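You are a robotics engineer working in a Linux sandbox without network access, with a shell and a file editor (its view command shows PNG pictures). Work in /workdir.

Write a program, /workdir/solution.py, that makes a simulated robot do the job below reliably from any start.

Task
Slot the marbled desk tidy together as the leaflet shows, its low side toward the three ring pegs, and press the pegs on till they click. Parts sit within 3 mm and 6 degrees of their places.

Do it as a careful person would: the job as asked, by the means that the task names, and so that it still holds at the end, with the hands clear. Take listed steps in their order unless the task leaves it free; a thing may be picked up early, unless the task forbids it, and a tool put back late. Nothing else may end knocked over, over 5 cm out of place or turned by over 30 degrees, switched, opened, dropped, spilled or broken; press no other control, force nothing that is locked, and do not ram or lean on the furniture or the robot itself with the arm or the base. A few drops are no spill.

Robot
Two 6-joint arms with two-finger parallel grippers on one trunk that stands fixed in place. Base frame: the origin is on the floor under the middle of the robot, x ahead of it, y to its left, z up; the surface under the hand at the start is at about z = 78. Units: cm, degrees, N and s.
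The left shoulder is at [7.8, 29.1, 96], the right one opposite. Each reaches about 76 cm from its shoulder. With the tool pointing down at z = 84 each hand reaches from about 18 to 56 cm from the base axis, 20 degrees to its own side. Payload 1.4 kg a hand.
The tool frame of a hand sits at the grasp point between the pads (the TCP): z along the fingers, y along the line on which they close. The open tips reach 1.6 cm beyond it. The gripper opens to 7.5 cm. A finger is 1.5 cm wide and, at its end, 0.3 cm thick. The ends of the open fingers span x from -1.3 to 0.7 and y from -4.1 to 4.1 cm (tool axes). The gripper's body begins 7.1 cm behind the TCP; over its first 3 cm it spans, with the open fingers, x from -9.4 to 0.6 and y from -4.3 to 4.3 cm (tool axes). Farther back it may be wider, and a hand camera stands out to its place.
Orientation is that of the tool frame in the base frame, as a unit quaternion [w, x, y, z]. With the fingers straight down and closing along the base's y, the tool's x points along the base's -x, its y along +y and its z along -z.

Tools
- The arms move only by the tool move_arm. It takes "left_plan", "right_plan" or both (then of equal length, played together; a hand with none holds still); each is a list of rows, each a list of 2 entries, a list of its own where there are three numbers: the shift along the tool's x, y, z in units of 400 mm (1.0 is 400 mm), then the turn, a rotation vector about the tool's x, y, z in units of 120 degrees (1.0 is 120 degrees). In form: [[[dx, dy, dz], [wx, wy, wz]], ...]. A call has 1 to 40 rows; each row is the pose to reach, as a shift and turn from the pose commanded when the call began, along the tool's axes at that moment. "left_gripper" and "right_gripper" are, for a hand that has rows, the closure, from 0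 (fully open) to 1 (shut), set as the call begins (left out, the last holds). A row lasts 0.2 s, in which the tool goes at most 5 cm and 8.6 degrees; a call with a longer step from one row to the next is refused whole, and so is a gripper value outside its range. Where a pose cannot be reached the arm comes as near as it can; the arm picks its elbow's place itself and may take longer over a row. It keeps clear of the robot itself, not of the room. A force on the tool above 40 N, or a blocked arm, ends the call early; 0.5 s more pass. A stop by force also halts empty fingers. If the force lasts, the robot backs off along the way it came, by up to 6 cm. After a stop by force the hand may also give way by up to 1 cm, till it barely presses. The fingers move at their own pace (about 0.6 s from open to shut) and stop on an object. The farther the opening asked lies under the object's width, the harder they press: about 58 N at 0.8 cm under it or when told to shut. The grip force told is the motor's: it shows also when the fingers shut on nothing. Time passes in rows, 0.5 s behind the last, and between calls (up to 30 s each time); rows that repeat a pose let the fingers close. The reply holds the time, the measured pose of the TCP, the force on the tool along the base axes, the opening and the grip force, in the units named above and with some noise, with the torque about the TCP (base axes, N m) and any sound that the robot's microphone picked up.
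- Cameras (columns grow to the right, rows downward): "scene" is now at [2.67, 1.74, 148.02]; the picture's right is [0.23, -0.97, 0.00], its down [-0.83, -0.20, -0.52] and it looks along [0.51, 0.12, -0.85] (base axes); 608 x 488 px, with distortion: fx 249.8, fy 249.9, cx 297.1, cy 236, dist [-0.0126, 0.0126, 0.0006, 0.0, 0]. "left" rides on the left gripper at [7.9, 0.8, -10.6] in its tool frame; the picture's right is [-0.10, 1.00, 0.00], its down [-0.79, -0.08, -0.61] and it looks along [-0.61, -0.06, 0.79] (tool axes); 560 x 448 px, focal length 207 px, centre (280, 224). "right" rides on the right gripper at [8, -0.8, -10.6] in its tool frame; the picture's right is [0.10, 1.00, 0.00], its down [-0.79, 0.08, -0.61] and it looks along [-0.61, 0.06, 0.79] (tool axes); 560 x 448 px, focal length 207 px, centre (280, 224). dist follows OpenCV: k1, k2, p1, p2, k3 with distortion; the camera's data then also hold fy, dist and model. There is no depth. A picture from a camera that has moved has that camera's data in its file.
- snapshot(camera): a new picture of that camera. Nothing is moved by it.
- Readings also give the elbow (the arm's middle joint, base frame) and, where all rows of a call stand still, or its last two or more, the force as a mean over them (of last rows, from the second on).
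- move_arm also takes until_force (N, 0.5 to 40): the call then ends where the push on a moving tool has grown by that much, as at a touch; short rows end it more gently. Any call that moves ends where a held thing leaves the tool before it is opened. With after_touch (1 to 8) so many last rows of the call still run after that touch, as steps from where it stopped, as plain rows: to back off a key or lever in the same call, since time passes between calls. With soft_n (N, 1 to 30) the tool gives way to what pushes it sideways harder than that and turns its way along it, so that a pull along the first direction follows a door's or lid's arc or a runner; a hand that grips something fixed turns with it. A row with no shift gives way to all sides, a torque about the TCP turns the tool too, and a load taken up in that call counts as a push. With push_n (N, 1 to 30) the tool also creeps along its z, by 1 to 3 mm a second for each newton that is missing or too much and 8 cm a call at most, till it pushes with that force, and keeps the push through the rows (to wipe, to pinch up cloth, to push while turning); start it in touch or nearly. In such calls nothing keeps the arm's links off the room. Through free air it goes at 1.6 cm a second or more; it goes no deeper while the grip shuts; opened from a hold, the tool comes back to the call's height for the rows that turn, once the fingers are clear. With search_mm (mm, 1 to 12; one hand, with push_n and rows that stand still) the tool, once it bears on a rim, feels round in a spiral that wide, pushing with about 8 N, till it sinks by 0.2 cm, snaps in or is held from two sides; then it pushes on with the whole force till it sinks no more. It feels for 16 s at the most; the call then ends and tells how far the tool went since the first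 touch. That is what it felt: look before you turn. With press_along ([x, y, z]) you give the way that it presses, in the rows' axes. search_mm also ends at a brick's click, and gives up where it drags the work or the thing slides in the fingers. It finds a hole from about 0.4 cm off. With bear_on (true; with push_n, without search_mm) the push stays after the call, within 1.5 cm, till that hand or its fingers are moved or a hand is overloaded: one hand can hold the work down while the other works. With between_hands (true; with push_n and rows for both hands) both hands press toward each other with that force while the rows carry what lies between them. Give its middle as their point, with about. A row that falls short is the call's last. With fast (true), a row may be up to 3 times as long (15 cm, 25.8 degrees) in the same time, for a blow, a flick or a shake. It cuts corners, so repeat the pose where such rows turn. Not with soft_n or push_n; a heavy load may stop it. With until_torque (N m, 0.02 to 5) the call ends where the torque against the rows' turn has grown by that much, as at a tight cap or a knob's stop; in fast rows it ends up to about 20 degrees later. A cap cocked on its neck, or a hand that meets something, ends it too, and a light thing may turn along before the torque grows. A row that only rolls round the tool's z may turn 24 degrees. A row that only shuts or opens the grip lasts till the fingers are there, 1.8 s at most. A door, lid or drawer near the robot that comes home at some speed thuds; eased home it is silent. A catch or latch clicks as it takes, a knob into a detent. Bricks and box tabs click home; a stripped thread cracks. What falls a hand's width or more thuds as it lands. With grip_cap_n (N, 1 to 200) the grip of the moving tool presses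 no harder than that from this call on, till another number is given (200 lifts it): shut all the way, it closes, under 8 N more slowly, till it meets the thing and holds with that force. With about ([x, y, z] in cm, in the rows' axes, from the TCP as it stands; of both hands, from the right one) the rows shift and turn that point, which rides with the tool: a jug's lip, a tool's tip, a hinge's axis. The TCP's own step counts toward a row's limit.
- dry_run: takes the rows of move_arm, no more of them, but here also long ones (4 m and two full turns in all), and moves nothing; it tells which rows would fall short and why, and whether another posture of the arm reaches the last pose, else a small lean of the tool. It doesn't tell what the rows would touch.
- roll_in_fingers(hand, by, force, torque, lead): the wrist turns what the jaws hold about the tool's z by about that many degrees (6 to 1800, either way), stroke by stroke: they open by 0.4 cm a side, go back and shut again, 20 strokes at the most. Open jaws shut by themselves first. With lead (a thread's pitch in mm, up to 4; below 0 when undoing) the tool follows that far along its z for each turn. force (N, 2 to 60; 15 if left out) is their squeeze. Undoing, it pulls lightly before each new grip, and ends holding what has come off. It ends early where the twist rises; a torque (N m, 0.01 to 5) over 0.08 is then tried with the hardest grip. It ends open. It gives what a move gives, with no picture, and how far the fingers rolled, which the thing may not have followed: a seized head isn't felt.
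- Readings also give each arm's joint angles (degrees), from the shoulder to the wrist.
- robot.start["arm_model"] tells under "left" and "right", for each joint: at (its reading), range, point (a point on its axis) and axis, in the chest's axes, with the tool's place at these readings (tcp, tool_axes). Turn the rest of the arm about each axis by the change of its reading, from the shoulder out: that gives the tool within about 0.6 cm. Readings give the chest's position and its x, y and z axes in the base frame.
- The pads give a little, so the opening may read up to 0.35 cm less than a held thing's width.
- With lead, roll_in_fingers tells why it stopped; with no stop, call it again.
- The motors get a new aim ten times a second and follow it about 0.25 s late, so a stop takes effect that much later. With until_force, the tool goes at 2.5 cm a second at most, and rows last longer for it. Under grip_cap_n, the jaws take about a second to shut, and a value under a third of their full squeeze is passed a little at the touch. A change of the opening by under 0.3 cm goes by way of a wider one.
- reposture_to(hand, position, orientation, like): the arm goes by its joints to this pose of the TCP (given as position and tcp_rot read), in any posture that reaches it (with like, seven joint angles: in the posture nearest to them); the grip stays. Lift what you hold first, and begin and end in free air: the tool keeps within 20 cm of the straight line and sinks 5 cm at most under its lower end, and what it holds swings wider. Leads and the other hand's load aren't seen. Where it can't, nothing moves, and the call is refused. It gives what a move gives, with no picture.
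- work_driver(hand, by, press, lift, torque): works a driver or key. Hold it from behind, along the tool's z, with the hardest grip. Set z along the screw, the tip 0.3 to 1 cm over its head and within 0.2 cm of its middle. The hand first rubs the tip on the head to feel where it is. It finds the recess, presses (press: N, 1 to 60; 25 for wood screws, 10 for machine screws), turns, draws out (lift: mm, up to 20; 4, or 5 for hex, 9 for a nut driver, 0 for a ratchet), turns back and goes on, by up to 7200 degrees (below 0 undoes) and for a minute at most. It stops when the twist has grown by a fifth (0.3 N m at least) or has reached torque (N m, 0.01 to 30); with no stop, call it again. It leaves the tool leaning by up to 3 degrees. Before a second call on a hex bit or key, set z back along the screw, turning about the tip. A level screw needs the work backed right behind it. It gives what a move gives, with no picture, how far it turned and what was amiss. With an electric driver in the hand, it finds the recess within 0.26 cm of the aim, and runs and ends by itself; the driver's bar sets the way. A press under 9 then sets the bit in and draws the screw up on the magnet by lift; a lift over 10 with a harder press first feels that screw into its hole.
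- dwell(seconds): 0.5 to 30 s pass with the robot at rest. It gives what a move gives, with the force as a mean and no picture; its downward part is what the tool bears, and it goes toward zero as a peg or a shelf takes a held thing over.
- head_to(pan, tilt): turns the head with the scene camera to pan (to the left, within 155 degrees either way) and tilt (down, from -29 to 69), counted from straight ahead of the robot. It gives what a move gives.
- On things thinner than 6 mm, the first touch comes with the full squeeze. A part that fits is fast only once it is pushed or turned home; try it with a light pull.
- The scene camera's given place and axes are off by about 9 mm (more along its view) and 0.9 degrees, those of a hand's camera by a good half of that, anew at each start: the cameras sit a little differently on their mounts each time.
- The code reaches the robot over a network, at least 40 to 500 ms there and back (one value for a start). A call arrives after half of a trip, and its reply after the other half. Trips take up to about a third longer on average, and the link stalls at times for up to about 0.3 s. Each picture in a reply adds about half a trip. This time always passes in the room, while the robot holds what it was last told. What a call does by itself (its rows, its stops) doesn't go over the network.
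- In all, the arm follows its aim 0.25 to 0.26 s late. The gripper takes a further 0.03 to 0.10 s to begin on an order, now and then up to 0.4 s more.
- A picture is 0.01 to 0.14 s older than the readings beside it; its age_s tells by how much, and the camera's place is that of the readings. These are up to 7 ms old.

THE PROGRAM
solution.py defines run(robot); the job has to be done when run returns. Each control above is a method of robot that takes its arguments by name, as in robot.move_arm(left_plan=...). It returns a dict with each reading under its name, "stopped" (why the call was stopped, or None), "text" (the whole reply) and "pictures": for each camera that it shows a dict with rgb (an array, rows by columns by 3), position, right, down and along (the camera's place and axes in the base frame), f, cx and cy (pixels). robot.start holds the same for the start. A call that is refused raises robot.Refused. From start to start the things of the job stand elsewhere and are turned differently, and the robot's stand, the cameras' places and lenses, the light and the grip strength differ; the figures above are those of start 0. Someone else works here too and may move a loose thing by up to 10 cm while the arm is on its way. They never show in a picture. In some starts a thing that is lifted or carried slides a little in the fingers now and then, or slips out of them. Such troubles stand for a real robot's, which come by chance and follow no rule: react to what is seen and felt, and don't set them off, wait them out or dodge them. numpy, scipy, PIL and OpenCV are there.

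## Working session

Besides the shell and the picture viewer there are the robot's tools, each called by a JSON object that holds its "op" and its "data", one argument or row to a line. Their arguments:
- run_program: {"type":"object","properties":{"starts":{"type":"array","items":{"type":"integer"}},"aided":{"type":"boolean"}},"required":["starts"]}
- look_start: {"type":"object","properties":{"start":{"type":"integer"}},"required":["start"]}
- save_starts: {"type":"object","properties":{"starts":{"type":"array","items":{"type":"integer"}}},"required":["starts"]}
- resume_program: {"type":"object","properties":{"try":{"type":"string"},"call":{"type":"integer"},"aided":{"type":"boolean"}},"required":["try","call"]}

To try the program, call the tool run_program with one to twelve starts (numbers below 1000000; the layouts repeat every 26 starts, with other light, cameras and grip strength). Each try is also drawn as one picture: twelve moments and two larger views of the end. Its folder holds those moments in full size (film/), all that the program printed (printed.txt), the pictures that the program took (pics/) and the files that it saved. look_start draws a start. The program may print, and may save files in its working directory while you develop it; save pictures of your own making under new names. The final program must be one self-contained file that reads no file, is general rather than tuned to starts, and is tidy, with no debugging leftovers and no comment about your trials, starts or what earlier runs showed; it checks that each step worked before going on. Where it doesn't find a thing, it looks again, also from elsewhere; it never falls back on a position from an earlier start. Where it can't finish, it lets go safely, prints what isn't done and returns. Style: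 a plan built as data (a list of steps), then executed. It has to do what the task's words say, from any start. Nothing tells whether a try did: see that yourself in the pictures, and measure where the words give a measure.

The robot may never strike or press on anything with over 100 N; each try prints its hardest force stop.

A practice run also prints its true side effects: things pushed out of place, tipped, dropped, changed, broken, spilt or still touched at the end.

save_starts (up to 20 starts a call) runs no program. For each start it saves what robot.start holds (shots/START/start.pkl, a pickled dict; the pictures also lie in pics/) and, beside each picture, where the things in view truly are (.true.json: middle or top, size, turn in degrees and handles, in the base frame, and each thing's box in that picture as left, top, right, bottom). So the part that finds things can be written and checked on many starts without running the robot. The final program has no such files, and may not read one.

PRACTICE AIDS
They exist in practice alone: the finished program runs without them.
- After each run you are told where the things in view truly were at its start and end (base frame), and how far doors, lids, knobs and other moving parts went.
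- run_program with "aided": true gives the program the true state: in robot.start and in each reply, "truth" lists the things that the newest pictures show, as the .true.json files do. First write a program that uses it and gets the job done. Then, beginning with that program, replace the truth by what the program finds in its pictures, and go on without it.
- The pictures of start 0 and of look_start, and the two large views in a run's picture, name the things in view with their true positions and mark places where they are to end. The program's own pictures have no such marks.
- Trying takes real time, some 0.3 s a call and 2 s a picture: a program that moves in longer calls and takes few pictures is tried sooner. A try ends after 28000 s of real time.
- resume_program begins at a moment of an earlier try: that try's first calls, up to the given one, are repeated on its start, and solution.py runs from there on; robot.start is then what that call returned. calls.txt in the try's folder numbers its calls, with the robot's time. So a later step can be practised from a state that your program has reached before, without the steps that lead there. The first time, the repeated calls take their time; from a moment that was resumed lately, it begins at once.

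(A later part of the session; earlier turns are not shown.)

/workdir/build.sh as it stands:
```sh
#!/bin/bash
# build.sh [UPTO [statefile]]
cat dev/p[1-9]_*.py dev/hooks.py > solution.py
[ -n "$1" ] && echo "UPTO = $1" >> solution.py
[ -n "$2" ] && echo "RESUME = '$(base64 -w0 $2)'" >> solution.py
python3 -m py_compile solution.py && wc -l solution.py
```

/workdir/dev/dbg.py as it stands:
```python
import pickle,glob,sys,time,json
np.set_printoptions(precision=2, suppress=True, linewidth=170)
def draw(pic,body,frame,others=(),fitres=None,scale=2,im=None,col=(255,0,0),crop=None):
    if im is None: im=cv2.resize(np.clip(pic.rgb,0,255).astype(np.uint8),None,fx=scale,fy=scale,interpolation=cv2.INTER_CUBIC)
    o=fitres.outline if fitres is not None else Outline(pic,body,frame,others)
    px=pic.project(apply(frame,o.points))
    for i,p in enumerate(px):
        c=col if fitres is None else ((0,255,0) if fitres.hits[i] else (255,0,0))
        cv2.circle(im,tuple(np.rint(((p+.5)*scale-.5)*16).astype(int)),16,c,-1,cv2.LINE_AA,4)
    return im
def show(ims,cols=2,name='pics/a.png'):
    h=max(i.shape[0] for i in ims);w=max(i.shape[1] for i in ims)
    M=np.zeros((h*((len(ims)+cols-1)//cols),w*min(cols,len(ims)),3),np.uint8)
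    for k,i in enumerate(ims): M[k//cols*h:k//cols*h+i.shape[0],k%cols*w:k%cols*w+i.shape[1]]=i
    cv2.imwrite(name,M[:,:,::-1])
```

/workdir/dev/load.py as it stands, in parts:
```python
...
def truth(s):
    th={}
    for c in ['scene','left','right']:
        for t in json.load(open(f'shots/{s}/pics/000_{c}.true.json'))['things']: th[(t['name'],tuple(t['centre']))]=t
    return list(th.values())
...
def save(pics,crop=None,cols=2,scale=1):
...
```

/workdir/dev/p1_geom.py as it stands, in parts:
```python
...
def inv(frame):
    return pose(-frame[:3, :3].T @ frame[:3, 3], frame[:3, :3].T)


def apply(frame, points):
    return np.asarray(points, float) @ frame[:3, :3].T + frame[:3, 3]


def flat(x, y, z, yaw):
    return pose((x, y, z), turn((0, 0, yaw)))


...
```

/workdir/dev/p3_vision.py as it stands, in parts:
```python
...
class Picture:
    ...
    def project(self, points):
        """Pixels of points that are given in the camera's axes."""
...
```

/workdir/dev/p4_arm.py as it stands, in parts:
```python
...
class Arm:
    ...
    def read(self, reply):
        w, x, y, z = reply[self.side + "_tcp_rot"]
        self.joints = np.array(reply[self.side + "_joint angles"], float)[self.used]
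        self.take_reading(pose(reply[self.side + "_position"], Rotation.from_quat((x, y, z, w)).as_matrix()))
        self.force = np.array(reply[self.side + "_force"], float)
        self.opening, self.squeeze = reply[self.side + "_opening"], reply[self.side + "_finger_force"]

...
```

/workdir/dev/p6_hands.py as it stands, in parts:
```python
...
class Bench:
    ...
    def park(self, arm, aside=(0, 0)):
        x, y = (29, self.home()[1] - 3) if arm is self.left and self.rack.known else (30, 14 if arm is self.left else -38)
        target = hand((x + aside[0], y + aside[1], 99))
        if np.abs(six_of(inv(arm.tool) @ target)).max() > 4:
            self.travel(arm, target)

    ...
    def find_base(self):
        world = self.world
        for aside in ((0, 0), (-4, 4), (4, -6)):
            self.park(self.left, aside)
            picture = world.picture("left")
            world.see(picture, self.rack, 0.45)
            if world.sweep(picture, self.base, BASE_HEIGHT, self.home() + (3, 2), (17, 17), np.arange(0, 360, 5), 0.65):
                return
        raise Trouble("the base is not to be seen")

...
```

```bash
                            if (way := self.way_out(arm, self.rack.frame @ place, inv(panel.place)))), "no slot is within reach")
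        tool = lambda z, pitch=0: self.rack.frame @ place @ shift(z=z) @ spin(y=pitch) @ inv(panel.place)
        miss = lambda: six_of(inv(self.rack.frame @ place) @ panel.frame)
        pitch = -4 if flipped(panel) else 4
        arm.line(way[2])
        self.look(arm, self.rack)
        for _ in range(4):
            arm.line(tool(2.7, pitch))
            self.look(arm, self.rack)
            arm.settle(tool(2.55, pitch), (0.3, 0.04, 0.2))
            note("HOVER", miss())
            arm.line(tool(1.8, pitch), tool(1.3), pace=0.2)
            self.world.loosen(self.rack)
            self.look(arm, self.rack)
            note("RAILS", miss(), arm.force)
            if miss()[2] < 1.6:
                break
        else:
            raise Trouble(f"the {panel.name} does not go between the rails")
        arm.line(tool(-0.1), pace=0.4)
        note("down", miss(), arm.force)
        self.world.put(panel, self.rack, place, SLOTTED)
        self.let_go(arm, panel)
        if arm is self.right:
            self.park(arm)

    def fit_long(self, colour, facing):
        """Sets a long panel's far corner into its groove, slides it to the groove's end and lowers the rest."""
        arm, panel = self.left, self.long_panel(colour)
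        if panel.on is self.base:
            return
        seat = flat(0, GROOVE_Y[colour], -GROOVE_DEPTH, 180)
        self.fetch(panel, seat, facing)
        miss = lambda: six_of(shift(-LONG_HALF) @ inv(self.base.frame @ seat) @ panel.frame @ shift(LONG_HALF))
        corner = lambda x, z, pitch: (self.base.frame @ seat @ shift(LONG_HALF + x, 0, z) @ spin(y=pitch)
                                      @ shift(-LONG_HALF) @ inv(panel.place))
        arm.line(self.way_out(arm, self.base.frame @ seat, inv(panel.place))[2])
        self.look(arm, self.base)
        for _ in range(4):
            arm.line(corner(-0.5, 1.1, 4))
            self.look(arm, self.base)
            for _ in range(4):
                arm.line(corner(-0.5, 0.8, 4))
                if abs(miss()[1]) < 0.04:
                    break
            note("HOVER", miss())
            arm.line(corner(-0.5, 0, 4), pace=0.2)
            self.world.loosen(self.base)
            self.look(arm, self.base)
            note("CORNER", miss(), arm.force)
            if miss()[2] < 0.23:
                arm.line(corner(0.2, 0, 4), corner(0.3, -0.05, 2), corner(0.35, -0.2, 0), pace=0.15)
                self.world.loosen(self.base)
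                self.look(arm, self.base)
                note("DOWN", miss(), arm.force)
                if (np.abs(miss()) < (0.5, 0.18, 0.45, 2, 2.2, 0.8)).all():
                    self.seated(panel, seat)
                    return self.let_go(arm, panel)
            arm.line(lifted(arm.tool, 1.5), pace=0.5)
            self.world.loosen(self.base)
        raise Trouble(f"the {panel.name} does not go into its groove")

    def fit_cross(self, slot, x, facing):
        """Slides the cross panel from that slot of the rack down the three long ones."""
        arm, panel = self.left, self.world.panels[slot]
        if panel.on is self.base:
            return
        seat = flat(x, GROOVE_Y["yellow"], LONG_SLOT_FLOOR - CROSS_SLOT_DEPTH - GROOVE_DEPTH, 90)
        self.fetch(panel, seat, facing)
        tool = lambda z: self.base.frame @ seat @ shift(z=z) @ inv(panel.place)
        miss = lambda: six_of(inv(self.base.frame @ seat) @ panel.frame)
        arm.line(tool(CLEAR - TABLE - BASE_HEIGHT))
        self.look(arm, self.base)
        arm.settle(tool(8.4), tries=2)
        self.look(arm, self.base)
        arm.settle(tool(8.4), (0.15, 0.06, 0.15))
        for height in (5.0, 2.8, 1.5, -0.15):
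            arm.line(tool(height), pace=0.4)
            self.world.loosen(self.base)
            self.look(arm, self.base)
            note("down", height, miss(), arm.force)
            if miss()[2] > max(height, 0) + 0.3 or abs(miss()[4]) > 3:
                arm.line(tool(9), pace=0.7)
                raise Trouble(f"the {panel.name} sticks on its way down")
        self.seated(panel, seat)
        self.let_go(arm, panel)


EOF
cat > dev/p8_pegs.py <<'EOF'
# ---------------------------------------------------------------- the pegs

PEG_OPENING = 3.0
LYING = shift(-PEG_HEIGHT / 2, 0, PEG_RADIUS) @ spin(y=90)
HEADINGS = (0, -25, 25, -50, 50, -75, 75, -100, 100)      # from the arm's own direction
STUD_TILTS = (30, 25, 35, 20, 40)
LOW_TILTS = (-33, 43)                         # beyond these, the gripper or its camera meets the table


def peg_hold(tilt):
    """The tool in a peg's frame, with the middle of the fingertips on the peg."""
    return hand((0, 0, 1.2), 0, tilt) @ shift(z=-0.95)


def standing(frame):
    return frame[2, 2] > 0.7


class Job(Panels):
    def level_at(self, point):
        on_board = (np.abs(apply(inv(self.rack.frame), (*point[:2], TABLE))[:2]) < BOARD_HALF).all()
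        return TABLE + BOARD_HEIGHT * on_board

    def patches(self, picture, colour):
        """Places where the picture shows a patch of that colour and of a peg's size, the likeliest first."""
        like = picture.likeness(colour) * picture.free
        _, labels, stats, pixels = cv2.connectedComponentsWithStats((like > 0.5).astype(np.uint8))
        found = []
        for label in np.flatnonzero(stats[:, cv2.CC_STAT_AREA] > 3)[1:]:
            point = picture.on_level(pixels[label], TABLE + 1.5)[0]
            point = picture.on_level(pixels[label], self.level_at(point) + PEG_HEIGHT / 2)[0]
            area = stats[label, cv2.CC_STAT_AREA] * (apply(inv(picture.camera), point)[2] / picture.f[0]) ** 2
            x, y, _ = apply(inv(self.rack.frame), point)
            fitted = any(np.linalg.norm(apply(inv(peg.frame), point)[:2]) < 2 for peg in self.world.parts_on(self.base)
                         if peg in self.world.pegs)
            if 0.4 < area < 9 and -25 < x < 26 and -35 < y < 48 and not fitted:
                strange = abs(np.log(area / 3.5)) + max(0, abs(x) - 15.5) / 2 + max(0, abs(y) - 21) / 10
                found.append((strange - like[labels == label].mean(), point))
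        note("patches", colour, [(round(s, 2), p[:2]) for s, p in sorted(found, key=lambda f: f[0])])
        return [point for _, point in sorted(found, key=lambda f: f[0])]

    def make_out(self, picture, peg, near):
        """Fits a standing or lying peg to a patch near that place; tells whether there is one."""
        points = sorted(self.patches(picture, peg.colour), key=lambda point: np.linalg.norm(point - near))
        for point in [point for point in points if np.linalg.norm(point - near) < 12][:3]:
            spot = lambda yaw: flat(*point[:2], self.level_at(point), yaw)
            places = [spot(0)] + [spot(yaw) @ LYING for yaw in range(0, 360, 30)]
            if self.world.choose(picture, peg, places, spread(0.3, 0.3, 0.05, 0.3, 0.3, 10), 0.7, 12):
                return True
        return False

    def use(self, arm):
        self.park(self.right if arm is self.left else self.left)
        return arm

    def find_peg(self, peg):
        """Looks for patches of its colour from above, and then at each of them from close by."""
        for camera, aside in (("scene", (0, 0)), ("right", (0, 18)), ("left", (0, -18)), ("left", (0, 0)), ("scene", (-7, 0))):
            for arm in (self.left, self.right):
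                self.park(arm, aside if camera in ("scene", arm.side) else (0, 0))
            picture = self.world.picture(camera)
            if not self.world.see(picture, self.rack) and camera == "scene":
                self.find_rack()
            for point in self.patches(picture, peg.colour)[:4]:
                views = ((arm, view) for arm, tilt in ((self.left, 25), (self.right, 15), (self.right, 35), (self.left, 40))
                         if arm.room(view := hand(point, arm.bearing(point), tilt) @ shift(z=-8), view @ shift(z=8)) > ROOM)
                for arm, view in list(views)[:1]:
                    self.travel(self.use(arm), view, opening=PEG_OPENING + 1)
                    if self.world.clearance(view, PEG_OPENING + 1) > 1.5:
                        arm.line(view)
                    close = self.world.picture(arm.side)
                    self.world.see(close, self.rack)
                    if self.make_out(close, peg, point):
                        return
        raise Trouble(f"the {peg.name} is not to be seen")

    def free(self, arm, tool, peg):
        """Whether the open hand can come down to that pose and go up again."""
        return (all(self.world.clearance(lifted(tool, by), PEG_OPENING, peg) > 0.2 for by in (0, 1, 2.5))
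                and arm.room(tool, lifted(tool, 3)) > ROOM and self.above(arm, tool) is not None)

    def grasps(self, arm, peg, frame, tilts):
        """Ways to take a peg that has this pose: its frame turned about its axis, the tilt of the hold, and the tool."""
        if standing(frame):
            bearing = arm.bearing(frame[:3, 3])
            ways = [(flat(*frame[:3, 3], bearing + heading), tilt, 0) for heading in HEADINGS for tilt in tilts]
        else:
            level = flat(*frame[:3, 3], np.arctan2(frame[1, 2], frame[0, 2]) / RAD) @ spin(y=90)
            ways = [(level @ spin(z=180 * (tilt < 0)), tilt, 0.15) for tilt in tilts]
        for turned, tilt, higher in ways:
            tool = lifted(turned @ peg_hold(tilt), higher)
            if self.free(arm, tool, peg):
                yield turned, tilt, tool

    def spots(self, peg):
        """Free places on the near side of the rack's board."""
        others = [other.frame[:3, 3] for other in self.world.pegs if other.known and other is not peg]
        points = [apply(self.rack.frame, (-7.2, y, 0)) for y in (12, 6, 0, -6)]
        return [point for point in points if all(np.linalg.norm(point - other) > 5 for other in others)]

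    def stands(self, arm, peg, tilt):
        """Poses, upright or leaning a little, in which that hold can set a peg down for the left hand."""
        lean = tilt - np.clip(tilt, *LOW_TILTS)
        for point in self.spots(peg):
            if abs(lean) < 22 and any(self.grasps(self.left, peg, pose(point), STUD_TILTS[:1])):
                for heading in HEADINGS:
                    frame = lifted(flat(*point, arm.bearing(point) + heading), abs(lean) * RAD * PEG_RADIUS) @ spin(y=lean)
                    if self.free(arm, frame @ peg_hold(tilt), peg):
                        yield frame

    def lays(self, arm, peg, tilt):
        """Poses in which that hold can lay a peg down, so that a hand can then stand it up."""
        for point in self.spots(peg):
            for yaw in range(0, 360, 30):
                frame = flat(*point, yaw) @ LYING @ spin(z=180 * (tilt < 0))
                if self.free(arm, lifted(frame @ peg_hold(tilt), 0.15), peg) and any(self.ways_to_stand(peg, frame)):
                    yield frame

    def ways_to_stand(self, peg, frame):
        for arm in (self.left, self.right):
            for turned, tilt, tool in self.grasps(arm, peg, frame, (20, 35, 5) if standing(frame) else (-47, 57, -54, 63)):
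                for target in self.stands(arm, peg, tilt):
                    yield arm, turned, tool, target

    def ways_to_lay(self, peg, frame):
        for arm in (self.right, self.left):
            for turned, tilt, tool in self.grasps(arm, peg, frame, (90, -90, -70, 110, -55, 125)):
                for target in self.lays(arm, peg, tilt):
                    yield arm, turned, tool, target

    def take_peg(self, arm, peg, turned, tool):
        world = self.world
        origin = peg.frame[:3, 3]
        follow = lambda frame: pose(peg.frame[:3, 3] - origin) @ frame
        self.travel(self.use(arm), tool, opening=PEG_OPENING)
        for height in (5, 2.5, 0, None):
            picture = world.picture(arm.side)
            world.see(picture, self.rack)
            if not world.see(picture, peg, 0.55, 8):
                peg.place = None
                raise Trouble(f"the {peg.name} is not where it was")
            if height is not None:
                arm.line(lifted(follow(tool), height), pace=1.0 + height / 4)
        arm.settle(follow(tool), tries=3)
        self.close(arm, 2 * PEG_RADIUS)
        held = inv(arm.tool) @ follow(turned)
        held[1, 3] = 0
        world.put(peg, arm, held, spread(0.05, 0.03, 0.05, 0.3, 0.5, 0.01))
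        arm.line(lifted(arm.tool, 3), pace=1.0)

    def set_peg(self, arm, peg, target):
        """Sets the held peg down on the rack's board."""
        world = self.world
        place = inv(self.rack.frame) @ target
        tool = lambda height: lifted(self.rack.frame @ place, height) @ inv(peg.place)
        self.travel(arm, tool(0))
        for height in (2.5, 0):
            self.look(arm, self.rack)
            arm.line(tool(height), pace=0.3 + height / 2)
        arm.grip(PEG_OPENING)
        near, peg.on, peg.place = peg.frame[:3, 3], None, None
        arm.line(lifted(arm.tool, 3), pace=1.0)
        self.make_out(world.picture(arm.side), peg, near)

    def fetch_peg(self, peg, seat):
        """Gets a peg upright into the left hand, by way of the rack's board if it lies or is too far off."""
        for _ in range(5):
            if isinstance(peg.on, Arm):
                arm, tilt = peg.on, np.arctan2(peg.place[2, 0], -peg.place[2, 2]) / RAD
                if arm is self.left and 15 < tilt < 45 and arm.room(self.base.frame @ seat @ inv(peg.place)) > ROOM:
                    return
                self.set_peg(arm, peg, first(chain(self.stands(arm, peg, tilt), self.lays(arm, peg, tilt)), "there is no room for a peg"))
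            if not peg.known:
                self.find_peg(peg)
            tilts = [tilt for tilt in STUD_TILTS if self.left.room(self.base.frame @ seat @ peg_hold(tilt)) > ROOM]
            for turned, _, tool in self.grasps(self.left, peg, peg.frame, tilts if standing(peg.frame) else ()):
                return self.take_peg(self.left, peg, turned, tool)
            ways = chain(self.ways_to_stand(peg, peg.frame), () if standing(peg.frame) else self.ways_to_lay(peg, peg.frame))
            arm, turned, tool, target = first(ways, f"the {peg.name} is out of reach")
            note("relay", arm.side, standing(peg.frame), six_of(tool), six_of(target))
            self.take_peg(arm, peg, turned, tool)
            self.set_peg(arm, peg, target)
        raise Trouble(f"the {peg.name} does not stay standing")

    def fit_peg(self, number, facing):
        """Sets a peg on its stud and presses it till it clicks."""
        arm, world, peg = self.left, self.world, self.world.pegs[number]
        if peg.on is self.base:
            return
        seat = flat(STUD_X[number], STUD_Y, 0.1, 90)
        self.survey()
        if not self.held(arm):
            self.turn_base(facing)
        self.fetch_peg(peg, seat)
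        tool = lambda x, z: self.base.frame @ seat @ shift(x, 0, z) @ inv(peg.place)
        miss = lambda: six_of(inv(self.base.frame @ seat) @ peg.frame)
        self.rise(arm)
        arm.swing(tool(-3, 10))
        for x, z in ((-1.5, 4), (0, 1.2)):
            self.look(arm, self.base)
            arm.line(tool(x, z))
        self.look(arm, self.base)
        arm.heard = ""
        for x in (0.1, -0.05, 0.25, 0.1):
            arm.settle(tool(x, 0.9), (0.06, 0.05, 0.06), 4)
            note("hover", miss())
            arm.line(tool(x, -0.15), pace=0.15)
            world.loosen(self.base)
            self.look(arm, self.base)
            note("touch", miss(), arm.force)
            if miss()[2] < 0.33:
                for push in (10, 18, 26):
                    if not arm.heard:
                        arm.send([arm.joints] * 8, push_n=push, press_along=(-arm.tool[2, :3]).tolist())
                        note("pressed", push, miss(), arm.force)
            if arm.heard:
                self.seated(peg, seat)
                world.loosen(self.base)
                arm.grip(PEG_OPENING)
                arm.line(arm.tool @ shift(z=-4), pace=1.0)
                picture = self.look(arm, self.base)
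                world.see(picture, peg, 0.6, 8)
                return
            arm.line(tool(x, 1.2), pace=0.5)
            world.loosen(self.base)
            self.look(arm, self.base)
        raise Trouble(f"the {peg.name} does not click")

    def finish(self):
        for arm in (self.left, self.right):
            self.park(arm)


EOF
cat > dev/p9_plan.py <<'EOF'
# ---------------------------------------------------------------- the plan

# Which way the base's high side points, from the left arm's own direction: at first so that the hand
# holds the long panels and the reversed cross panel comfortably, then with the studs toward the robot.
SIDEWAYS, STUDS_NEAR = -135, -25

PLAN = [
    ("find the rack and the base", Job.survey),
    ("stand the blue panel in the back groove", Job.fit_long, "blue", SIDEWAYS),
    ("stand the yellow panel in the middle groove", Job.fit_long, "yellow", SIDEWAYS),
    ("stand the pink panel in the front groove", Job.fit_long, "pink", SIDEWAYS),
    ("slot in the first inner cross panel", Job.fit_cross, 4, 2.2, SIDEWAYS),
    ("slot in the second inner cross panel", Job.fit_cross, 0, -2.2, STUDS_NEAR),
    ("slot in the first outer cross panel", Job.fit_cross, 2, 6.6, STUDS_NEAR),
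    ("slot in the second outer cross panel", Job.fit_cross, 6, -6.6, STUDS_NEAR),
    ("press on the first orange peg", Job.fit_peg, 0, STUDS_NEAR),
    ("press on the purple peg", Job.fit_peg, 1, STUDS_NEAR),
    ("press on the second orange peg", Job.fit_peg, 2, STUDS_NEAR),
    ("take the hands away", Job.finish),
]
TRIES = 4


def attempt(job, action, *details):
    """Tells whether the action went through."""
    try:
        action(job, *details)
        return True
    except (Trouble, job.robot.Refused) as trouble:
        print(f"  {trouble}")
        note("TROUBLE", trouble)
        return False


def carry_out(job, action, *details):
    for _ in range(TRIES):
        if attempt(job, action, *details):
            return True
        attempt(job, Job.recover) or attempt(job, Job.recover)
    return False


def run(robot):
    job = Job(robot)
    for number, (name, action, *details) in enumerate(PLAN):
        if not carry_out(job, action, *details):
            print("Not done: " + "; ".join(step[0] for step in PLAN[number:-1]))
            return
    print("The desk tidy is built.")


EOF
python3 - <<'EOF'
s=open('/workdir/dev/p1_geom.py').read()
s=s.replace("import cv2\n","from itertools import chain\n\nimport cv2\n")
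open('/workdir/dev/p1_geom.py','w').write(s)
s=open('/workdir/dev/hooks.py').read()
s=s.replace('''for i, (action, *details) in list''','''for i, (name, action, *details) in list''')
s=s.replace('''            action(job, *details)
        with open''','''            if not carry_out(job, action, *details):
                print("NOT DONE", name); note("NOT DONE")
                DBG["robot"].snapshot(camera="scene"); return
        print("done", DBG["calls"])
        with open''')
s=s.replace('''            elif reply.get("truth"): DBG["truth"] = reply["truth"]
''','''            elif DBG.get("job"):
                b = io.BytesIO(); _P(b).dump((DBG["job"], k["camera"], reply["pictures"][k["camera"]]))
                open("snap%03d.pkz" % DBG["calls"], "wb").write(zlib.compress(b.getvalue(), 1))
''')
s=s.replace("import base64, io, traceback","import base64, io, traceback, zlib")
s=s.replace('''            job = Job(robot)
''','''            job = Job(robot)
        DBG["job"] = job
''')
s=s.replace('''                extra = [l for l in''','''                extra = [l[:300] for l in''')
open('/workdir/dev/hooks.py','w').write(s)
EOF
cat > dev/load.py <<'EOF'
import glob, json, pickle, zlib, io, time, sys
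for f in sorted(glob.glob('dev/p[1-9]_*.py'))+['dev/dbg.py']: exec(compile(open(f).read(),f,'exec'))
np.set_printoptions(precision=2, suppress=True, linewidth=200)
def note(*a): print('   ',*a)
class Fake:
    class Refused(Exception): pass
    def __init__(s,st): s.start=st
def truth(s):
    th={}
    for c in ['scene','left','right']:
        for t in json.load(open(f'shots/{s}/pics/000_{c}.true.json'))['things']: th[(t['name'],tuple(t['centre']))]=t
    return list(th.values())
OV=[]
def overlay(picture, found, tag=''):
    if not hasattr(picture, "im"):
        picture.im = cv2.resize(np.clip(picture.rgb, 0, 255).astype(np.uint8), None, fx=2, fy=2, interpolation=cv2.INTER_CUBIC)
    px = picture.project(apply(found.frame, found.outline.points))
    for p, h in zip(px, found.hits):
        cv2.circle(picture.im, tuple(np.rint(((p + .5) * 2 - .5) * 16).astype(int)), 14, (0, 255, 0) if h else (255, 0, 0), -1, cv2.LINE_AA, 4)
class _U(pickle.Unpickler):
    def persistent_load(s, n): return Fake(None) if n == "robot" else globals()[n]
def fix(job):
    n = len(ERROR_SIZES); job.left.errors, job.right.errors = job.world.errors[:n], job.world.errors[n:2 * n]
    return job
def snap(run, n):
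    job,cam,data=_U(io.BytesIO(zlib.decompress(open(glob.glob(f'runs/{run}*/snap{n:03d}.pkz')[0],'rb').read()))).load()
    fix(job); return job, job.world.picture(cam,data)
def save(pics,crop=None,cols=2,scale=1):
    from PIL import Image
    ims=[Image.fromarray(getattr(p,'im',None) if hasattr(p,'im') else cv2.resize(np.clip(p.rgb,0,255).astype(np.uint8),None,fx=2,fy=2)) for p in pics]
    if crop: ims=[i.crop(crop) for i in ims]
    ims=[i.resize((int(i.width*scale),int(i.height*scale))) for i in ims]
    w=max(i.width for i in ims);h=max(i.height for i in ims)
    M=Image.new('RGB',(w*min(cols,len(ims)),h*((len(ims)+cols-1)//cols)))
    for k,i in enumerate(ims): M.paste(i,((k%cols)*w,(k//cols)*h))
    M.save('pics/a.png')
EOF
cat > dev/t14.py <<'EOF'
exec(open('dev/load.py').read())
def note(*a): pass
for s in map(int,sys.argv[1:]) if len(sys.argv)>1 else range(26):
    job=Job(Fake(pickle.load(open(f'shots/{s}/start.pkl','rb')))); w=job.world; T=truth(s)
    r=[t for t in T if t['name']=='panel board'][0]
    w.put(w.rack,None,flat(*r['centre'][:2],78.9,r['yaw']+90),GUESSED)
    w.put(w.base,None,flat(*job.home(),79.5,job.left.bearing(job.home())+STUDS_NEAR-90),GUESSED)
    for c in GROOVE_Y: job.seated(job.long_panel(c),flat(0,GROOVE_Y[c],-.6,180))
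    for k,x in zip((0,2,4,6),LONG_SLOTS): job.seated(w.panels[k],flat(x,1.2,0.05,90))
    seat=flat(0,STUD_Y,.1,90); peg=w.pegs[0]; out=[]; t0=time.time()
    tilts=[tilt for tilt in STUD_TILTS if all(job.left.room(w.base.frame@flat(x,STUD_Y,.1,90)@peg_hold(tilt))>ROOM for x in STUD_X)]
    for t in [t for t in T if t['name']=='ring peg']:
        c=t['centre']; fr=flat(*c[:2],job.level_at(c),0)
        g=next(job.grasps(job.left,peg,fr,tilts),None)
        if g: out.append('L%d/%d'%(g[1],wrap(yaw_of(g[0])-job.left.bearing(c))))
        else:
            g=next(job.ways_to_stand(peg,fr),None); out.append(g[0].side if g else 'NONE')
        o=''
        for yaw in range(0,360,45):
            f=fr@spin(z=yaw)@LYING
            g=next(job.ways_to_stand(peg,f),None)
            if g: o+=g[0].side[0].upper()
            else:
                g=next(job.ways_to_lay(peg,f),None); o+=g[0].side[0] if g else '-'
        out.append(o)
    print(s,tilts,['%.2f'%w.clearance(w.base.frame@seat@peg_hold(t),3.0) for t in tilts],out,'%.0fs'%(time.time()-t0),flush=True)
EOF
./build.sh && timeout 500 python3 dev/t14.py 0 2 6 14 19 24
```

```text
1713 solution.py
0 [30, 25, 35, 20, 40] ['0.61', '0.41', '0.61', '0.14', '0.62'] ['L35/25', 'r---R---', 'L30/0', 'rrLLLRRr', 'L30/0', 'RLLLLRRR'] 16s
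2 [30, 25, 35, 20, 40] ['0.61', '0.41', '0.61', '0.14', '0.62'] ['L30/0', 'rLLLLrrR', 'L40/0', 'RRLLrrrR', 'right', 'rr-rrr-r'] 36s
6 [30, 25, 35, 20, 40] ['0.61', '0.41', '0.61', '0.14', '0.62'] ['right', 'rrRrRRRr', 'right', 'rr-RRR-r', 'right', 'rRRRRRRR'] 41s
14 [30, 25, 35, 20, 40] ['0.61', '0.41', '0.61', '0.14', '0.62'] ['L30/0', 'RLLLLLRr', 'right', 'r---R---', 'L30/0', 'RLLLLRRR'] 14s
19 [30, 25, 35, 20, 40] ['0.61', '0.41', '0.61', '0.14', '0.62'] ['L30/0', 'r-LLLLlr', 'L30/0', 'r---L---', 'L30/0', 'rrLLLrrR'] 19s
24 [30, 25, 35, 20, 40] ['0.61', '0.41', '0.61', '0.14', '0.62'] ['right', 'r---R---', 'right', 'r---R---', 'L30/0', 'rLLLLRRR'] 18s
```

```bash
cd /workdir && python3 - <<'EOF'
exec(open('dev/load.py').read())
from PIL import Image
ims=[]
for s in (14,19,24):
    T=truth(s); r=[t for t in T if t['name']=='panel board'][0]
    R=flat(*r['centre'][:2],78.9,r['yaw']+90)
    for t in T:
        if t['name']=='ring peg': print(s,t['centre'],t['size'],t['yaw'],apply(inv(R),t['centre']), {k:v for k,v in t.items() if k not in('centre','size','yaw','name')})
    for c in ('scene','right','left'):
        for t in json.load(open(f'shots/{s}/pics/000_{c}.true.json'))['things']:
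            if t['name']=='ring peg' and (t['size'][2]<2.1 or t['centre'][2]<79.05 or 79.3<t['centre'][2]<79.9):
                b=t['box']; x,y=(b[0]+b[2])//2,(b[1]+b[3])//2
                ims.append(Image.open(f'shots/{s}/pics/000_{c}.png').convert('RGB').crop((x-30,y-30,x+30,y+30)).resize((300,300),Image.BICUBIC))
M=Image.new('RGB',(300*4,300*((len(ims)+3)//4)))
for k,i in enumerate(ims): M.paste(i,((k%4)*300,(k//4)*300))
M.save('pics/a.png')
EOF
```

```text
14 [31.7, -7.0, 79.1] [1.8, 1.8, 2.2] 50.0 [-12.43   5.04   0.2 ] {'tilt': 0, 'foot_top_z': [78.0, 80.2], 'box': [485, 188, 506, 201]}
14 [55.4, -13.7, 78.9] [1.8, 1.8, 2.2] -84.0 [11.02 -2.49  0.  ] {'tilt': 89, 'foot_top_z': [77.7, 80.1]}
14 [30.5, -20.0, 79.1] [1.8, 1.8, 2.2] -75.0 [-14.08  -7.91   0.2 ] {'tilt': 0, 'foot_top_z': [78.0, 80.2], 'box': [421, 176, 439, 191]}Traceback (most recent call last):
  File "<stdin>", line 12, in <module>
KeyError: 'box'
```

View /workdir/pics/a.png

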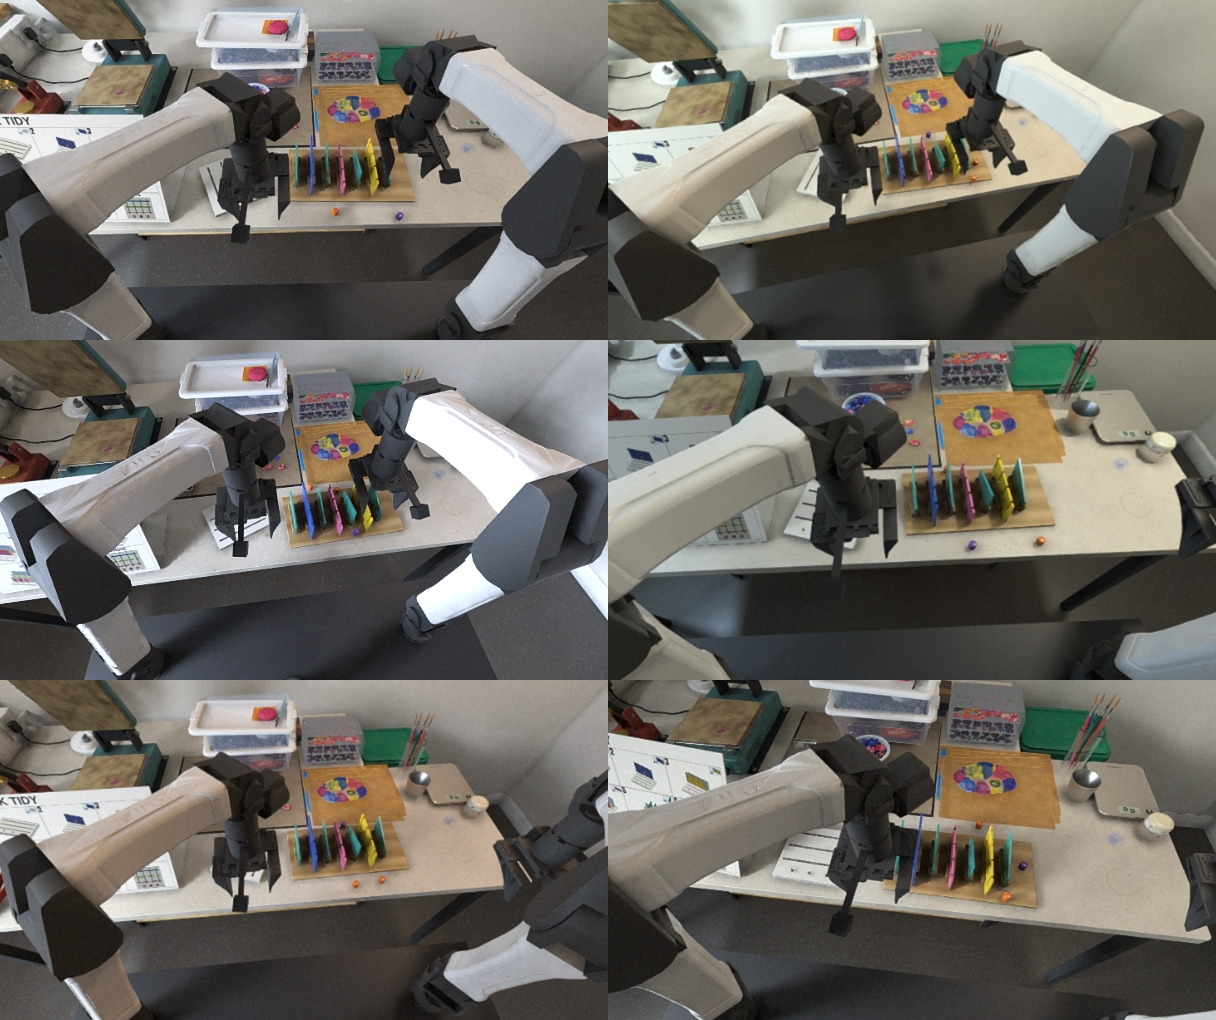

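```bash
cd /workdir && python3 - <<'EOF'
exec(open('dev/load.py').read())
from PIL import Image
ims=[]
for s in range(26):
    T=truth(s); r=[t for t in T if t['name']=='panel board'][0]
    R=flat(*r['centre'][:2],78.9,r['yaw']+90)
    st=pickle.load(open(f'shots/{s}/start.pkl','rb'))
    print(s,[(tuple(np.round(apply(inv(R),t['centre'])[:2],1).tolist()),t['tilt']) for t in T if t['name']=='ring peg'])
    for t in T:
        if t['name']=='ring peg' and t['tilt']>5:
            print('    ',t)
            for c in ('scene','right'):
                p=Picture(st['pictures'][c]); x,y=p.project(apply(inv(p.camera),t['centre'])).astype(int)
                ims.append(Image.open(f'shots/{s}/pics/000_{c}.png').convert('RGB').crop((x-40,y-40,x+40,y+40)).resize((320,320),Image.BICUBIC))
M=Image.new('RGB',(320*4,320*((len(ims)+3)//4)))
for k,i in enumerate(ims): M.paste(i,((k%4)*320,(k//4)*320))
M.save('pics/a.png')
EOF
```

```text
0 [((11.0, -5.0), 0), ((-11.7, -6.6), 0), ((-13.5, -11.9), 0)]
1 [((-11.9, -4.2), 0), ((7.9, -17.5), 0), ((-5.8, -15.6), 0)]
2 [((-13.1, 4.8), 0), ((-14.3, -12.8), 0), ((8.3, -13.9), 0)]
3 [((-11.3, -10.0), 0), ((11.3, -10.4), 0), ((-11.6, -16.6), 0)]
4 [((-7.8, -15.9), 0), ((-3.6, -14.6), 0), ((15.0, 9.3), 0)]
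5 [((11.2, -5.3), 0), ((-11.5, -5.3), 0), ((2.9, -13.9), 0)]
6 [((-2.9, -14.4), 0), ((12.5, -1.1), 0), ((-8.9, -11.7), 0)]
7 [((-12.7, 1.5), 0), ((-11.0, -7.9), 0), ((-11.1, -15.2), 0)]
8 [((11.9, 8.1), 0), ((-8.2, -2.4), 0), ((8.4, -0.5), 0)]
9 [((14.4, -6.3), 0), ((13.6, -2.0), 0), ((-8.6, -3.8), 0)]
10 [((-11.8, -6.0), 0), ((10.9, -15.3), 0), ((-11.3, 8.8), 0)]
11 [((-7.6, -17.1), 0), ((-11.9, 13.9), 0), ((5.8, -16.1), 0)]
12 [((12.4, -12.2), 1), ((11.8, -4.2), 0), ((5.5, -16.1), 0)]
13 [((-5.0, -13.3), 0), ((9.5, -9.9), 0), ((5.3, 22.5), 0)]
14 [((-12.4, 5.0), 0), ((11.0, -2.5), 89), ((-14.1, -7.9), 0)]
     {'name': 'ring peg', 'centre': [55.4, -13.7, 78.9], 'size': [1.8, 1.8, 2.2], 'yaw': -84.0, 'tilt': 89, 'foot_top_z': [77.7, 80.1]}
15 [((8.7, 6.2), 0), ((-13.8, 2.9), 0), ((-13.7, -13.4), 0)]
16 [((-8.0, -13.1), 0), ((11.3, -11.4), 0), ((-11.6, 12.7), 0)]
17 [((-13.2, -0.2), 0), ((9.0, -0.9), 0), ((-12.6, -8.3), 0)]
18 [((7.9, -9.4), 0), ((12.6, -14.3), 0), ((7.4, -15.8), 0)]
19 [((-11.5, 0.2), 90), ((11.3, 3.4), 0), ((-3.2, -16.8), 0)]
     {'name': 'ring peg', 'centre': [31.1, 2.2, 78.8], 'size': [1.8, 1.8, 2.2], 'yaw': 89.0, 'tilt': 90, 'foot_top_z': [77.7, 80.0]}
20 [((13.3, -4.6), 0), ((1.0, -15.4), 0), ((-8.2, -10.9), 0)]
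21 [((-11.6, 10.2), 0), ((-12.6, -17.1), 0), ((-14.1, -8.7), 0)]
22 [((-13.2, -3.5), 0), ((10.9, -15.4), 0), ((-1.5, -14.2), 0)]
23 [((-4.4, -15.0), 0), ((-0.3, -14.9), 0), ((-12.1, -12.5), 0)]
24 [((11.3, -13.9), 90), ((11.4, 3.8), 0), ((-12.7, -3.4), 0)]
     {'name': 'ring peg', 'centre': [59.1, -23.0, 78.8], 'size': [1.8, 1.8, 2.2], 'yaw': -95.0, 'tilt': 90, 'foot_top_z': [77.7, 80.0]}
25 [((-9.5, -16.9), 0), ((-14.1, -11.2), 0), ((-13.3, -4.2), 0)]
```

View /workdir/pics/a.png

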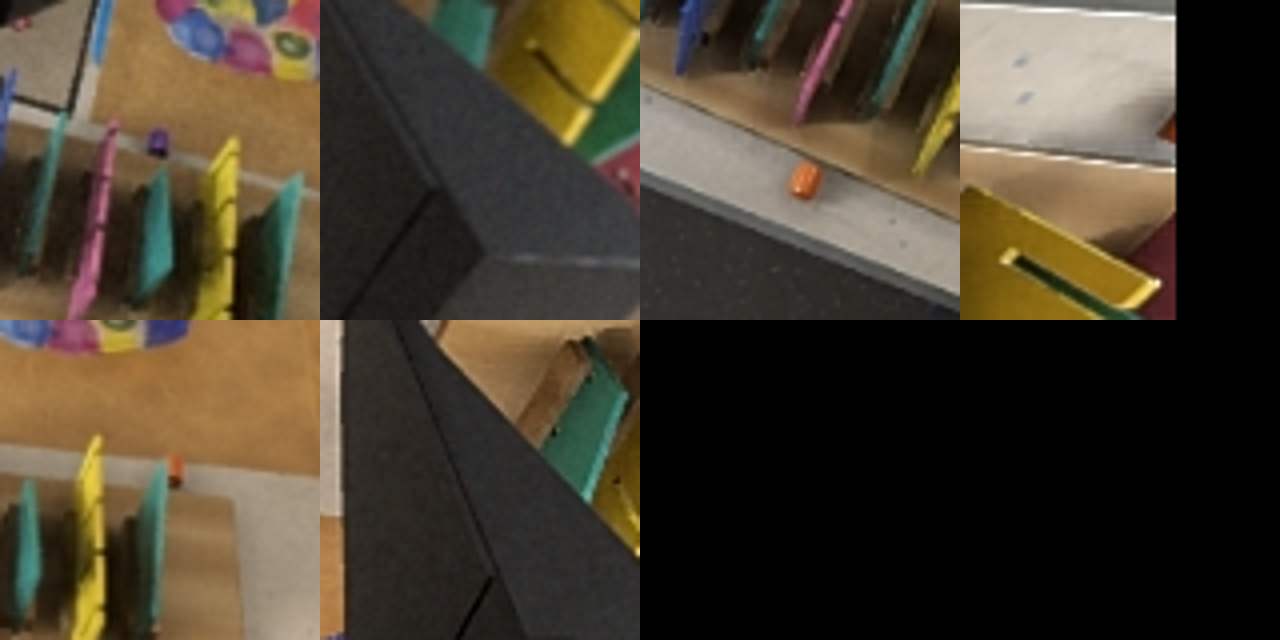

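```bash
cd /workdir && python3 - <<'EOF'
def sub(path, old, new, count=1):
    s=open(path).read()
    assert old in s, (path, old)
    open(path,'w').write(s.replace(old,new,count))
sub('dev/p6_hands.py','''        for aside in ((0, 0), (-4, 4), (4, -6)):
            self.park(self.left, aside)
''','''        for aside in (None, (0, 0), (-4, -12), (4, -6)):
            if aside:
                self.park(self.left, aside)
''')
EOF
./build.sh
```

```text
1714 solution.py
```

{"op": "run_program", "data": {
  "starts": [1,2,14]
}}

```text
start 1: the program ran to its end; ended at 558 s after 407 calls; force stops 0; side effects: none; picture: runs/018_start1/film.png
truly, at the start (base frame, cm): tidy base middle [43.1, 31.8, 79.1], turned 73.0 degrees; long panel middle [43.5, -0.9, 81.7], turned 0.0 degrees; long panel middle [43.5, -9.7, 82.5], turned 0.0 degrees; long panel middle [43.5, 7.9, 83.2], turned 0.0 degrees; cross panel middle [43.5, 12.3, 83.1], turned 0.0 degrees; cross panel middle [43.5, 3.5, 83.1], turned 0.0 degrees; cross panel middle [43.5, -5.3, 83.1], turned 180.0 degrees; cross panel middle [43.5, -14.1, 83.1], turned 0.0 degrees; ring peg middle [31.6, -7.7, 79.1], turned 142.0 degrees; ring peg middle [51.4, -21.0, 80.0], turned -79.0 degrees; ring peg middle [37.7, -19.1, 80.0], turned -90.0 degrees; panel board middle [43.5, -3.5, 79.4], turned -90.0 degrees; dial middle [57.5, -56.0, 82.8], turned to 0.0 degrees (shut 0.0, open 355.0); kitchen timer middle [57.5, -56.0, 79.7], turned -90.0 degrees; heart charm middle [65.1, 11.1, 78.5], turned -90.0 degrees; rose charm middle [66.5, 16.5, 78.5], turned -90.0 degrees
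truly, at the end (base frame, cm): tidy base middle [42.1, 29.5, 79.1], turned -119.0 degrees; long panel middle [39.5, 30.9, 81.7], turned 61.0 degrees; long panel middle [43.2, 28.9, 82.5], turned 61.0 degrees; long panel middle [46.8, 26.9, 83.2], turned 61.0 degrees; cross panel middle [44.2, 30.8, 83.8], turned -29.0 degrees; cross panel middle [40.0, 23.2, 83.8], turned -29.0 degrees; cross panel middle [42.1, 27.0, 83.8], turned -29.0 degrees; cross panel middle [46.4, 34.7, 83.8], turned -29.0 degrees; ring peg middle [38.9, 36.3, 80.7], turned 170.0 degrees; ring peg middle [36.8, 32.5, 80.8], turned -33.0 degrees; ring peg middle [34.6, 28.7, 80.7], turned -61.0 degrees; dial middle [57.5, -56.0, 82.8], turned to 0.0 degrees (shut 0.0, open 355.0); kitchen timer middle [57.5, -56.0, 79.7], turned -90.0 degrees; panel board middle [43.7, -3.7, 79.4], turned -90.0 degrees; bottle top middle [60.2, 44.9, 79.1], turned -67.0 degrees; kitchen scale tare button middle [63.9, -57.0, 79.9], slid to -0.0 (shut 0.0, open 0.2)
truly, parts that move: dial turns from 0 (shut) to 355 (open) degrees: 0 at the start, 0 to 0 on the way, 0 at the end; kitchen scale tare button slides from 0 (shut) to 2 (open) mm: -0 at the start, -0 to -0 on the way, -0 at the end
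  the teal panel sticks on its way down
  the teal panel sticks on its way down
  the purple peg is not where it was
  the purple peg is not where it was
done 407

start 2: the program ran to its end; ended at 673 s after 497 calls; force stops 0; side effects: none; picture: runs/018_start2/film.png
truly, at the start (base frame, cm): tidy base middle [47.4, 19.5, 79.1], turned 25.0 degrees; long panel middle [49.7, -13.0, 81.7], turned -2.0 degrees; long panel middle [49.4, -21.8, 82.5], turned -2.0 degrees; long panel middle [49.9, -4.2, 83.2], turned -2.0 degrees; cross panel middle [50.0, 0.2, 83.1], turned -2.0 degrees; cross panel middle [49.8, -8.6, 83.1], turned -2.0 degrees; cross panel middle [49.5, -17.4, 83.1], turned 178.0 degrees; cross panel middle [49.3, -26.2, 83.1], turned -2.0 degrees; ring peg middle [36.7, -10.3, 79.1], turned 159.0 degrees; ring peg middle [34.9, -27.9, 79.1], turned -51.0 degrees; ring peg middle [57.4, -29.8, 80.0], turned -73.0 degrees; panel board middle [49.6, -15.6, 79.4], turned -92.0 degrees; baking paper middle [73.0, -24.1, 78.2], its own corners [[60.7, -7.6, 78.5], [60.7, -40.6, 78.0], [85.2, -40.7, 78.2], [85.2, -7.7, 78.6]], 100% lying open
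truly, at the end (base frame, cm): tidy base middle [49.0, 17.7, 79.1], turned -136.0 degrees; long panel middle [46.9, 19.9, 81.8], turned 44.0 degrees; long panel middle [49.9, 16.8, 82.5], turned 44.0 degrees; long panel middle [52.8, 13.7, 83.3], turned 44.0 degrees; cross panel middle [51.4, 18.4, 83.8], turned -47.0 degrees; cross panel middle [45.1, 12.2, 83.8], turned -47.0 degrees; cross panel middle [48.3, 15.3, 83.8], turned -47.0 degrees; cross panel middle [54.6, 21.4, 83.8], turned -47.0 degrees; ring peg middle [41.6, 19.0, 80.7], turned 163.0 degrees; ring peg middle [44.7, 22.1, 80.7], turned -34.0 degrees; ring peg middle [47.9, 25.1, 80.7], turned -41.0 degrees; panel board middle [49.6, -15.6, 79.4], turned -92.0 degrees
  the left arm fell short
done 497

start 14: the program ran to its end; ended at 141 s after 117 calls; force stops 3, the hardest at 46 N; side effects: dt back is still touched; picture: runs/018_start14/film.png
truly, at the start (base frame, cm): tidy base middle [42.4, 21.8, 79.1], turned 167.0 degrees; long panel middle [44.3, -9.1, 81.7], turned 2.0 degrees; long panel middle [44.6, -17.8, 82.5], turned 2.0 degrees; long panel middle [44.0, -0.3, 83.2], turned 2.0 degrees; cross panel middle [43.8, 4.1, 83.1], turned 2.0 degrees; cross panel middle [44.1, -4.7, 83.1], turned 2.0 degrees; cross panel middle [44.4, -13.4, 83.1], turned -178.0 degrees; cross panel middle [44.7, -22.2, 83.1], turned 2.0 degrees; ring peg middle [31.7, -7.0, 79.1], turned 50.0 degrees; ring peg middle [55.4, -13.7, 78.9], turned -84.0 degrees; ring peg middle [30.5, -20.0, 79.1], turned -75.0 degrees; panel board middle [44.3, -11.6, 79.4], turned -88.0 degrees; dial middle [57.5, -66.0, 82.8], turned to 0.0 degrees (shut 0.0, open 355.0); kitchen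 timer middle [57.5, -66.0, 79.7], turned -90.0 degrees; heart charm middle [65.1, 1.1, 78.5], turned -90.0 degrees
truly, at the end (base frame, cm): tidy base middle [42.8, 21.6, 79.1], turned 124.0 degrees; long panel middle [44.3, -9.1, 81.7], turned 2.0 degrees; long panel middle [44.6, -17.8, 82.5], turned 2.0 degrees; long panel middle [37.8, 18.9, 87.2], turned -56.0 degrees; cross panel middle [43.8, 4.1, 83.1], turned 2.0 degrees; cross panel middle [44.1, -4.7, 83.1], turned 2.0 degrees; cross panel middle [44.4, -13.4, 83.1], turned -178.0 degrees; cross panel middle [44.7, -22.2, 83.1], turned 2.0 degrees; ring peg middle [31.7, -7.0, 79.1], turned 50.0 degrees; ring peg middle [55.4, -13.7, 78.9], turned -84.0 degrees; ring peg middle [30.5, -20.0, 79.1], turned -75.0 degrees; bottle top middle [60.2, 34.9, 79.1], turned -67.0 degrees; panel board middle [44.3, -11.6, 79.4], turned -88.0 degrees; bottle top middle [63.8, 34.9, 79.1], turned -21.0 degrees; rose charm middle [66.5, 6.5, 78.5], turned -90.0 degrees; steel cap dish middle [63.8, 36.8, 78.9], turned -90.0 degrees
truly, parts that move: dial turns from 0 (shut) to 355 (open) degrees: 0 at the start, 0 to 0 on the way, 0 at the end
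  the blue panel does not go into its groove
  the left arm was stopped (stopped in row 4 (left hand): the force on the tool passed its limit at 46 N (the readings are from after the stop); the commanded pose is now the measured one)
  the left arm was stopped (stopped in row 5 (left hand): the force on the tool passed its limit at 43 N (the readings are from after the stop); the commanded pose is now the measured one)
  the left arm was stopped (stopped in row 3 (left hand): the force on the tool passed its limit at 45 N (the readings are from after the stop); the commanded pose is now the measured one)
NOT DONE stand the blue panel in the back groove
```

```bash
cd /workdir; ls -d runs/018*; for r in runs/018*; do echo $r; grep -a "=====\|TROUBLE\|REPLY\|LOST\|NOT DONE\|real time\|Error" $r/log.txt | cut -c1-220; done
```

```text
runs/018_start1
runs/018_start14
runs/018_start2
runs/018_start1
  0    0 ===== 0 survey []
  3    2 ===== 1 fit_long ['blue', -135]
 48   70 ===== 2 fit_long ['yellow', -135]
 79  113 ===== 3 fit_long ['pink', -135]
105  150 ===== 4 fit_cross [4, 2.2, -135]
134  190 ===== 5 fit_cross [0, -2.2, -25]
169  240 TROUBLE the teal panel sticks on its way down
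187  260 ===== 6 fit_cross [2, 6.6, -25]
216  295 ===== 7 fit_cross [6, -6.6, -25]
240  329 TROUBLE the teal panel sticks on its way down
258  348 ===== 8 fit_peg [0, -25]
290  392    REPLY None ['heard: snap']
293  396 ===== 9 fit_peg [1, -25]
325  442 TROUBLE the purple peg is not where it was
339  462 TROUBLE the purple peg is not where it was
368  500    REPLY None ['heard: snap']
372  504 ===== 10 fit_peg [2, -25]
402  548    REPLY None ['heard: snap']
405  552 ===== 11 finish []
407  557 real time 850.740799665451 cpu 77.207787327
runs/018_start14
  0    0 ===== 0 survey []
  3    2 ===== 1 fit_long ['blue', -135]
 62   81 TROUBLE the blue panel does not go into its groove
 82  103    REPLY stopped in row 4 (left hand): the force on the tool passed its limit at 46 N (the readings are from after the stop); the commanded pose is now the measured one ['stops so far: 1, the hardest at 46 N', '
 82  103 TROUBLE the left arm was stopped (stopped in row 4 (left hand): the force on the tool passed its limit at 46 N (the readings are from after the stop); the commanded pose is now the measured one)
 83  104    REPLY None ['stops so far: 1, the hardest at 46 N']
 84  106    REPLY None ['stops so far: 1, the hardest at 46 N']
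 85  106    REPLY None ['stops so far: 1, the hardest at 46 N']
 86  108    REPLY None ['stops so far: 1, the hardest at 46 N']
 88  110    REPLY None ['stops so far: 1, the hardest at 46 N']
 90  112    REPLY None ['stops so far: 1, the hardest at 46 N']
 91  112    REPLY None ['stops so far: 1, the hardest at 46 N']
 92  113    REPLY None ['stops so far: 1, the hardest at 46 N']
 93  114    REPLY None ['stops so far: 1, the hardest at 46 N']
 94  116    REPLY stopped in row 5 (left hand): the force on the tool passed its limit at 43 N (the readings are from after the stop); the commanded pose is now the measured one ['stops so far: 2, the hardest at 46 N', '
 94  116 TROUBLE the left arm was stopped (stopped in row 5 (left hand): the force on the tool passed its limit at 43 N (the readings are from after the stop); the commanded pose is now the measured one)
 95  117    REPLY None ['stops so far: 2, the hardest at 46 N']
 96  119    REPLY None ['stops so far: 2, the hardest at 46 N']
 97  120    REPLY None ['stops so far: 2, the hardest at 46 N']
 98  121    REPLY None ['stops so far: 2, the hardest at 46 N']
100  124    REPLY None ['stops so far: 2, the hardest at 46 N']
102  125    REPLY None ['stops so far: 2, the hardest at 46 N']
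103  126    REPLY None ['stops so far: 2, the hardest at 46 N']
104  127    REPLY None ['stops so far: 2, the hardest at 46 N']
105  128    REPLY None ['stops so far: 2, the hardest at 46 N']
106  130    REPLY None ['stops so far: 2, the hardest at 46 N']
108  132    REPLY None ['stops so far: 2, the hardest at 46 N']
109  133    REPLY None ['stops so far: 2, the hardest at 46 N']
111  135    REPLY None ['stops so far: 2, the hardest at 46 N']
112  136    REPLY None ['stops so far: 2, the hardest at 46 N']
113  137    REPLY stopped in row 3 (left hand): the force on the tool passed its limit at 45 N (the readings are from after the stop); the commanded pose is now the measured one ['stops so far: 3, the hardest at 46 N', '
113  137 TROUBLE the left arm was stopped (stopped in row 3 (left hand): the force on the tool passed its limit at 45 N (the readings are from after the stop); the commanded pose is now the measured one)
114  138    REPLY None ['stops so far: 3, the hardest at 46 N']
115  140    REPLY None ['stops so far: 3, the hardest at 46 N']
116  141    REPLY None ['stops so far: 3, the hardest at 46 N']
116  141 NOT DONE
117  141 real time 234.92932987213135 cpu 21.565615421
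runs/018_start2
  0    0 ===== 0 survey []
  3    3 ===== 1 fit_long ['blue', -135]
 89  125 ===== 2 fit_long ['yellow', -135]
149  205 ===== 3 fit_long ['pink', -135]
174  241 ===== 4 fit_cross [4, 2.2, -135]
233  320 ===== 5 fit_cross [0, -2.2, -25]
246  343    REPLY None ["left hand out of reach, approached as far as the arm can: row 1 (row 1: the arm can't take that pose from this posture; short by 0.0 cm and 4.0 degrees)"]
246  343 TROUBLE the left arm fell short
279  381 ===== 6 fit_cross [2, 6.6, -25]
308  417 ===== 7 fit_cross [6, -6.6, -25]
364  489 ===== 8 fit_peg [0, -25]
422  570    REPLY None ['heard: snap']
425  573 ===== 9 fit_peg [1, -25]
457  619    REPLY None ['heard: snap']
460  622 ===== 10 fit_peg [2, -25]
492  664    REPLY None ['heard: snap']
495  667 ===== 11 finish []
497  673 real time 1002.9314949512482 cpu 87.240708133
```

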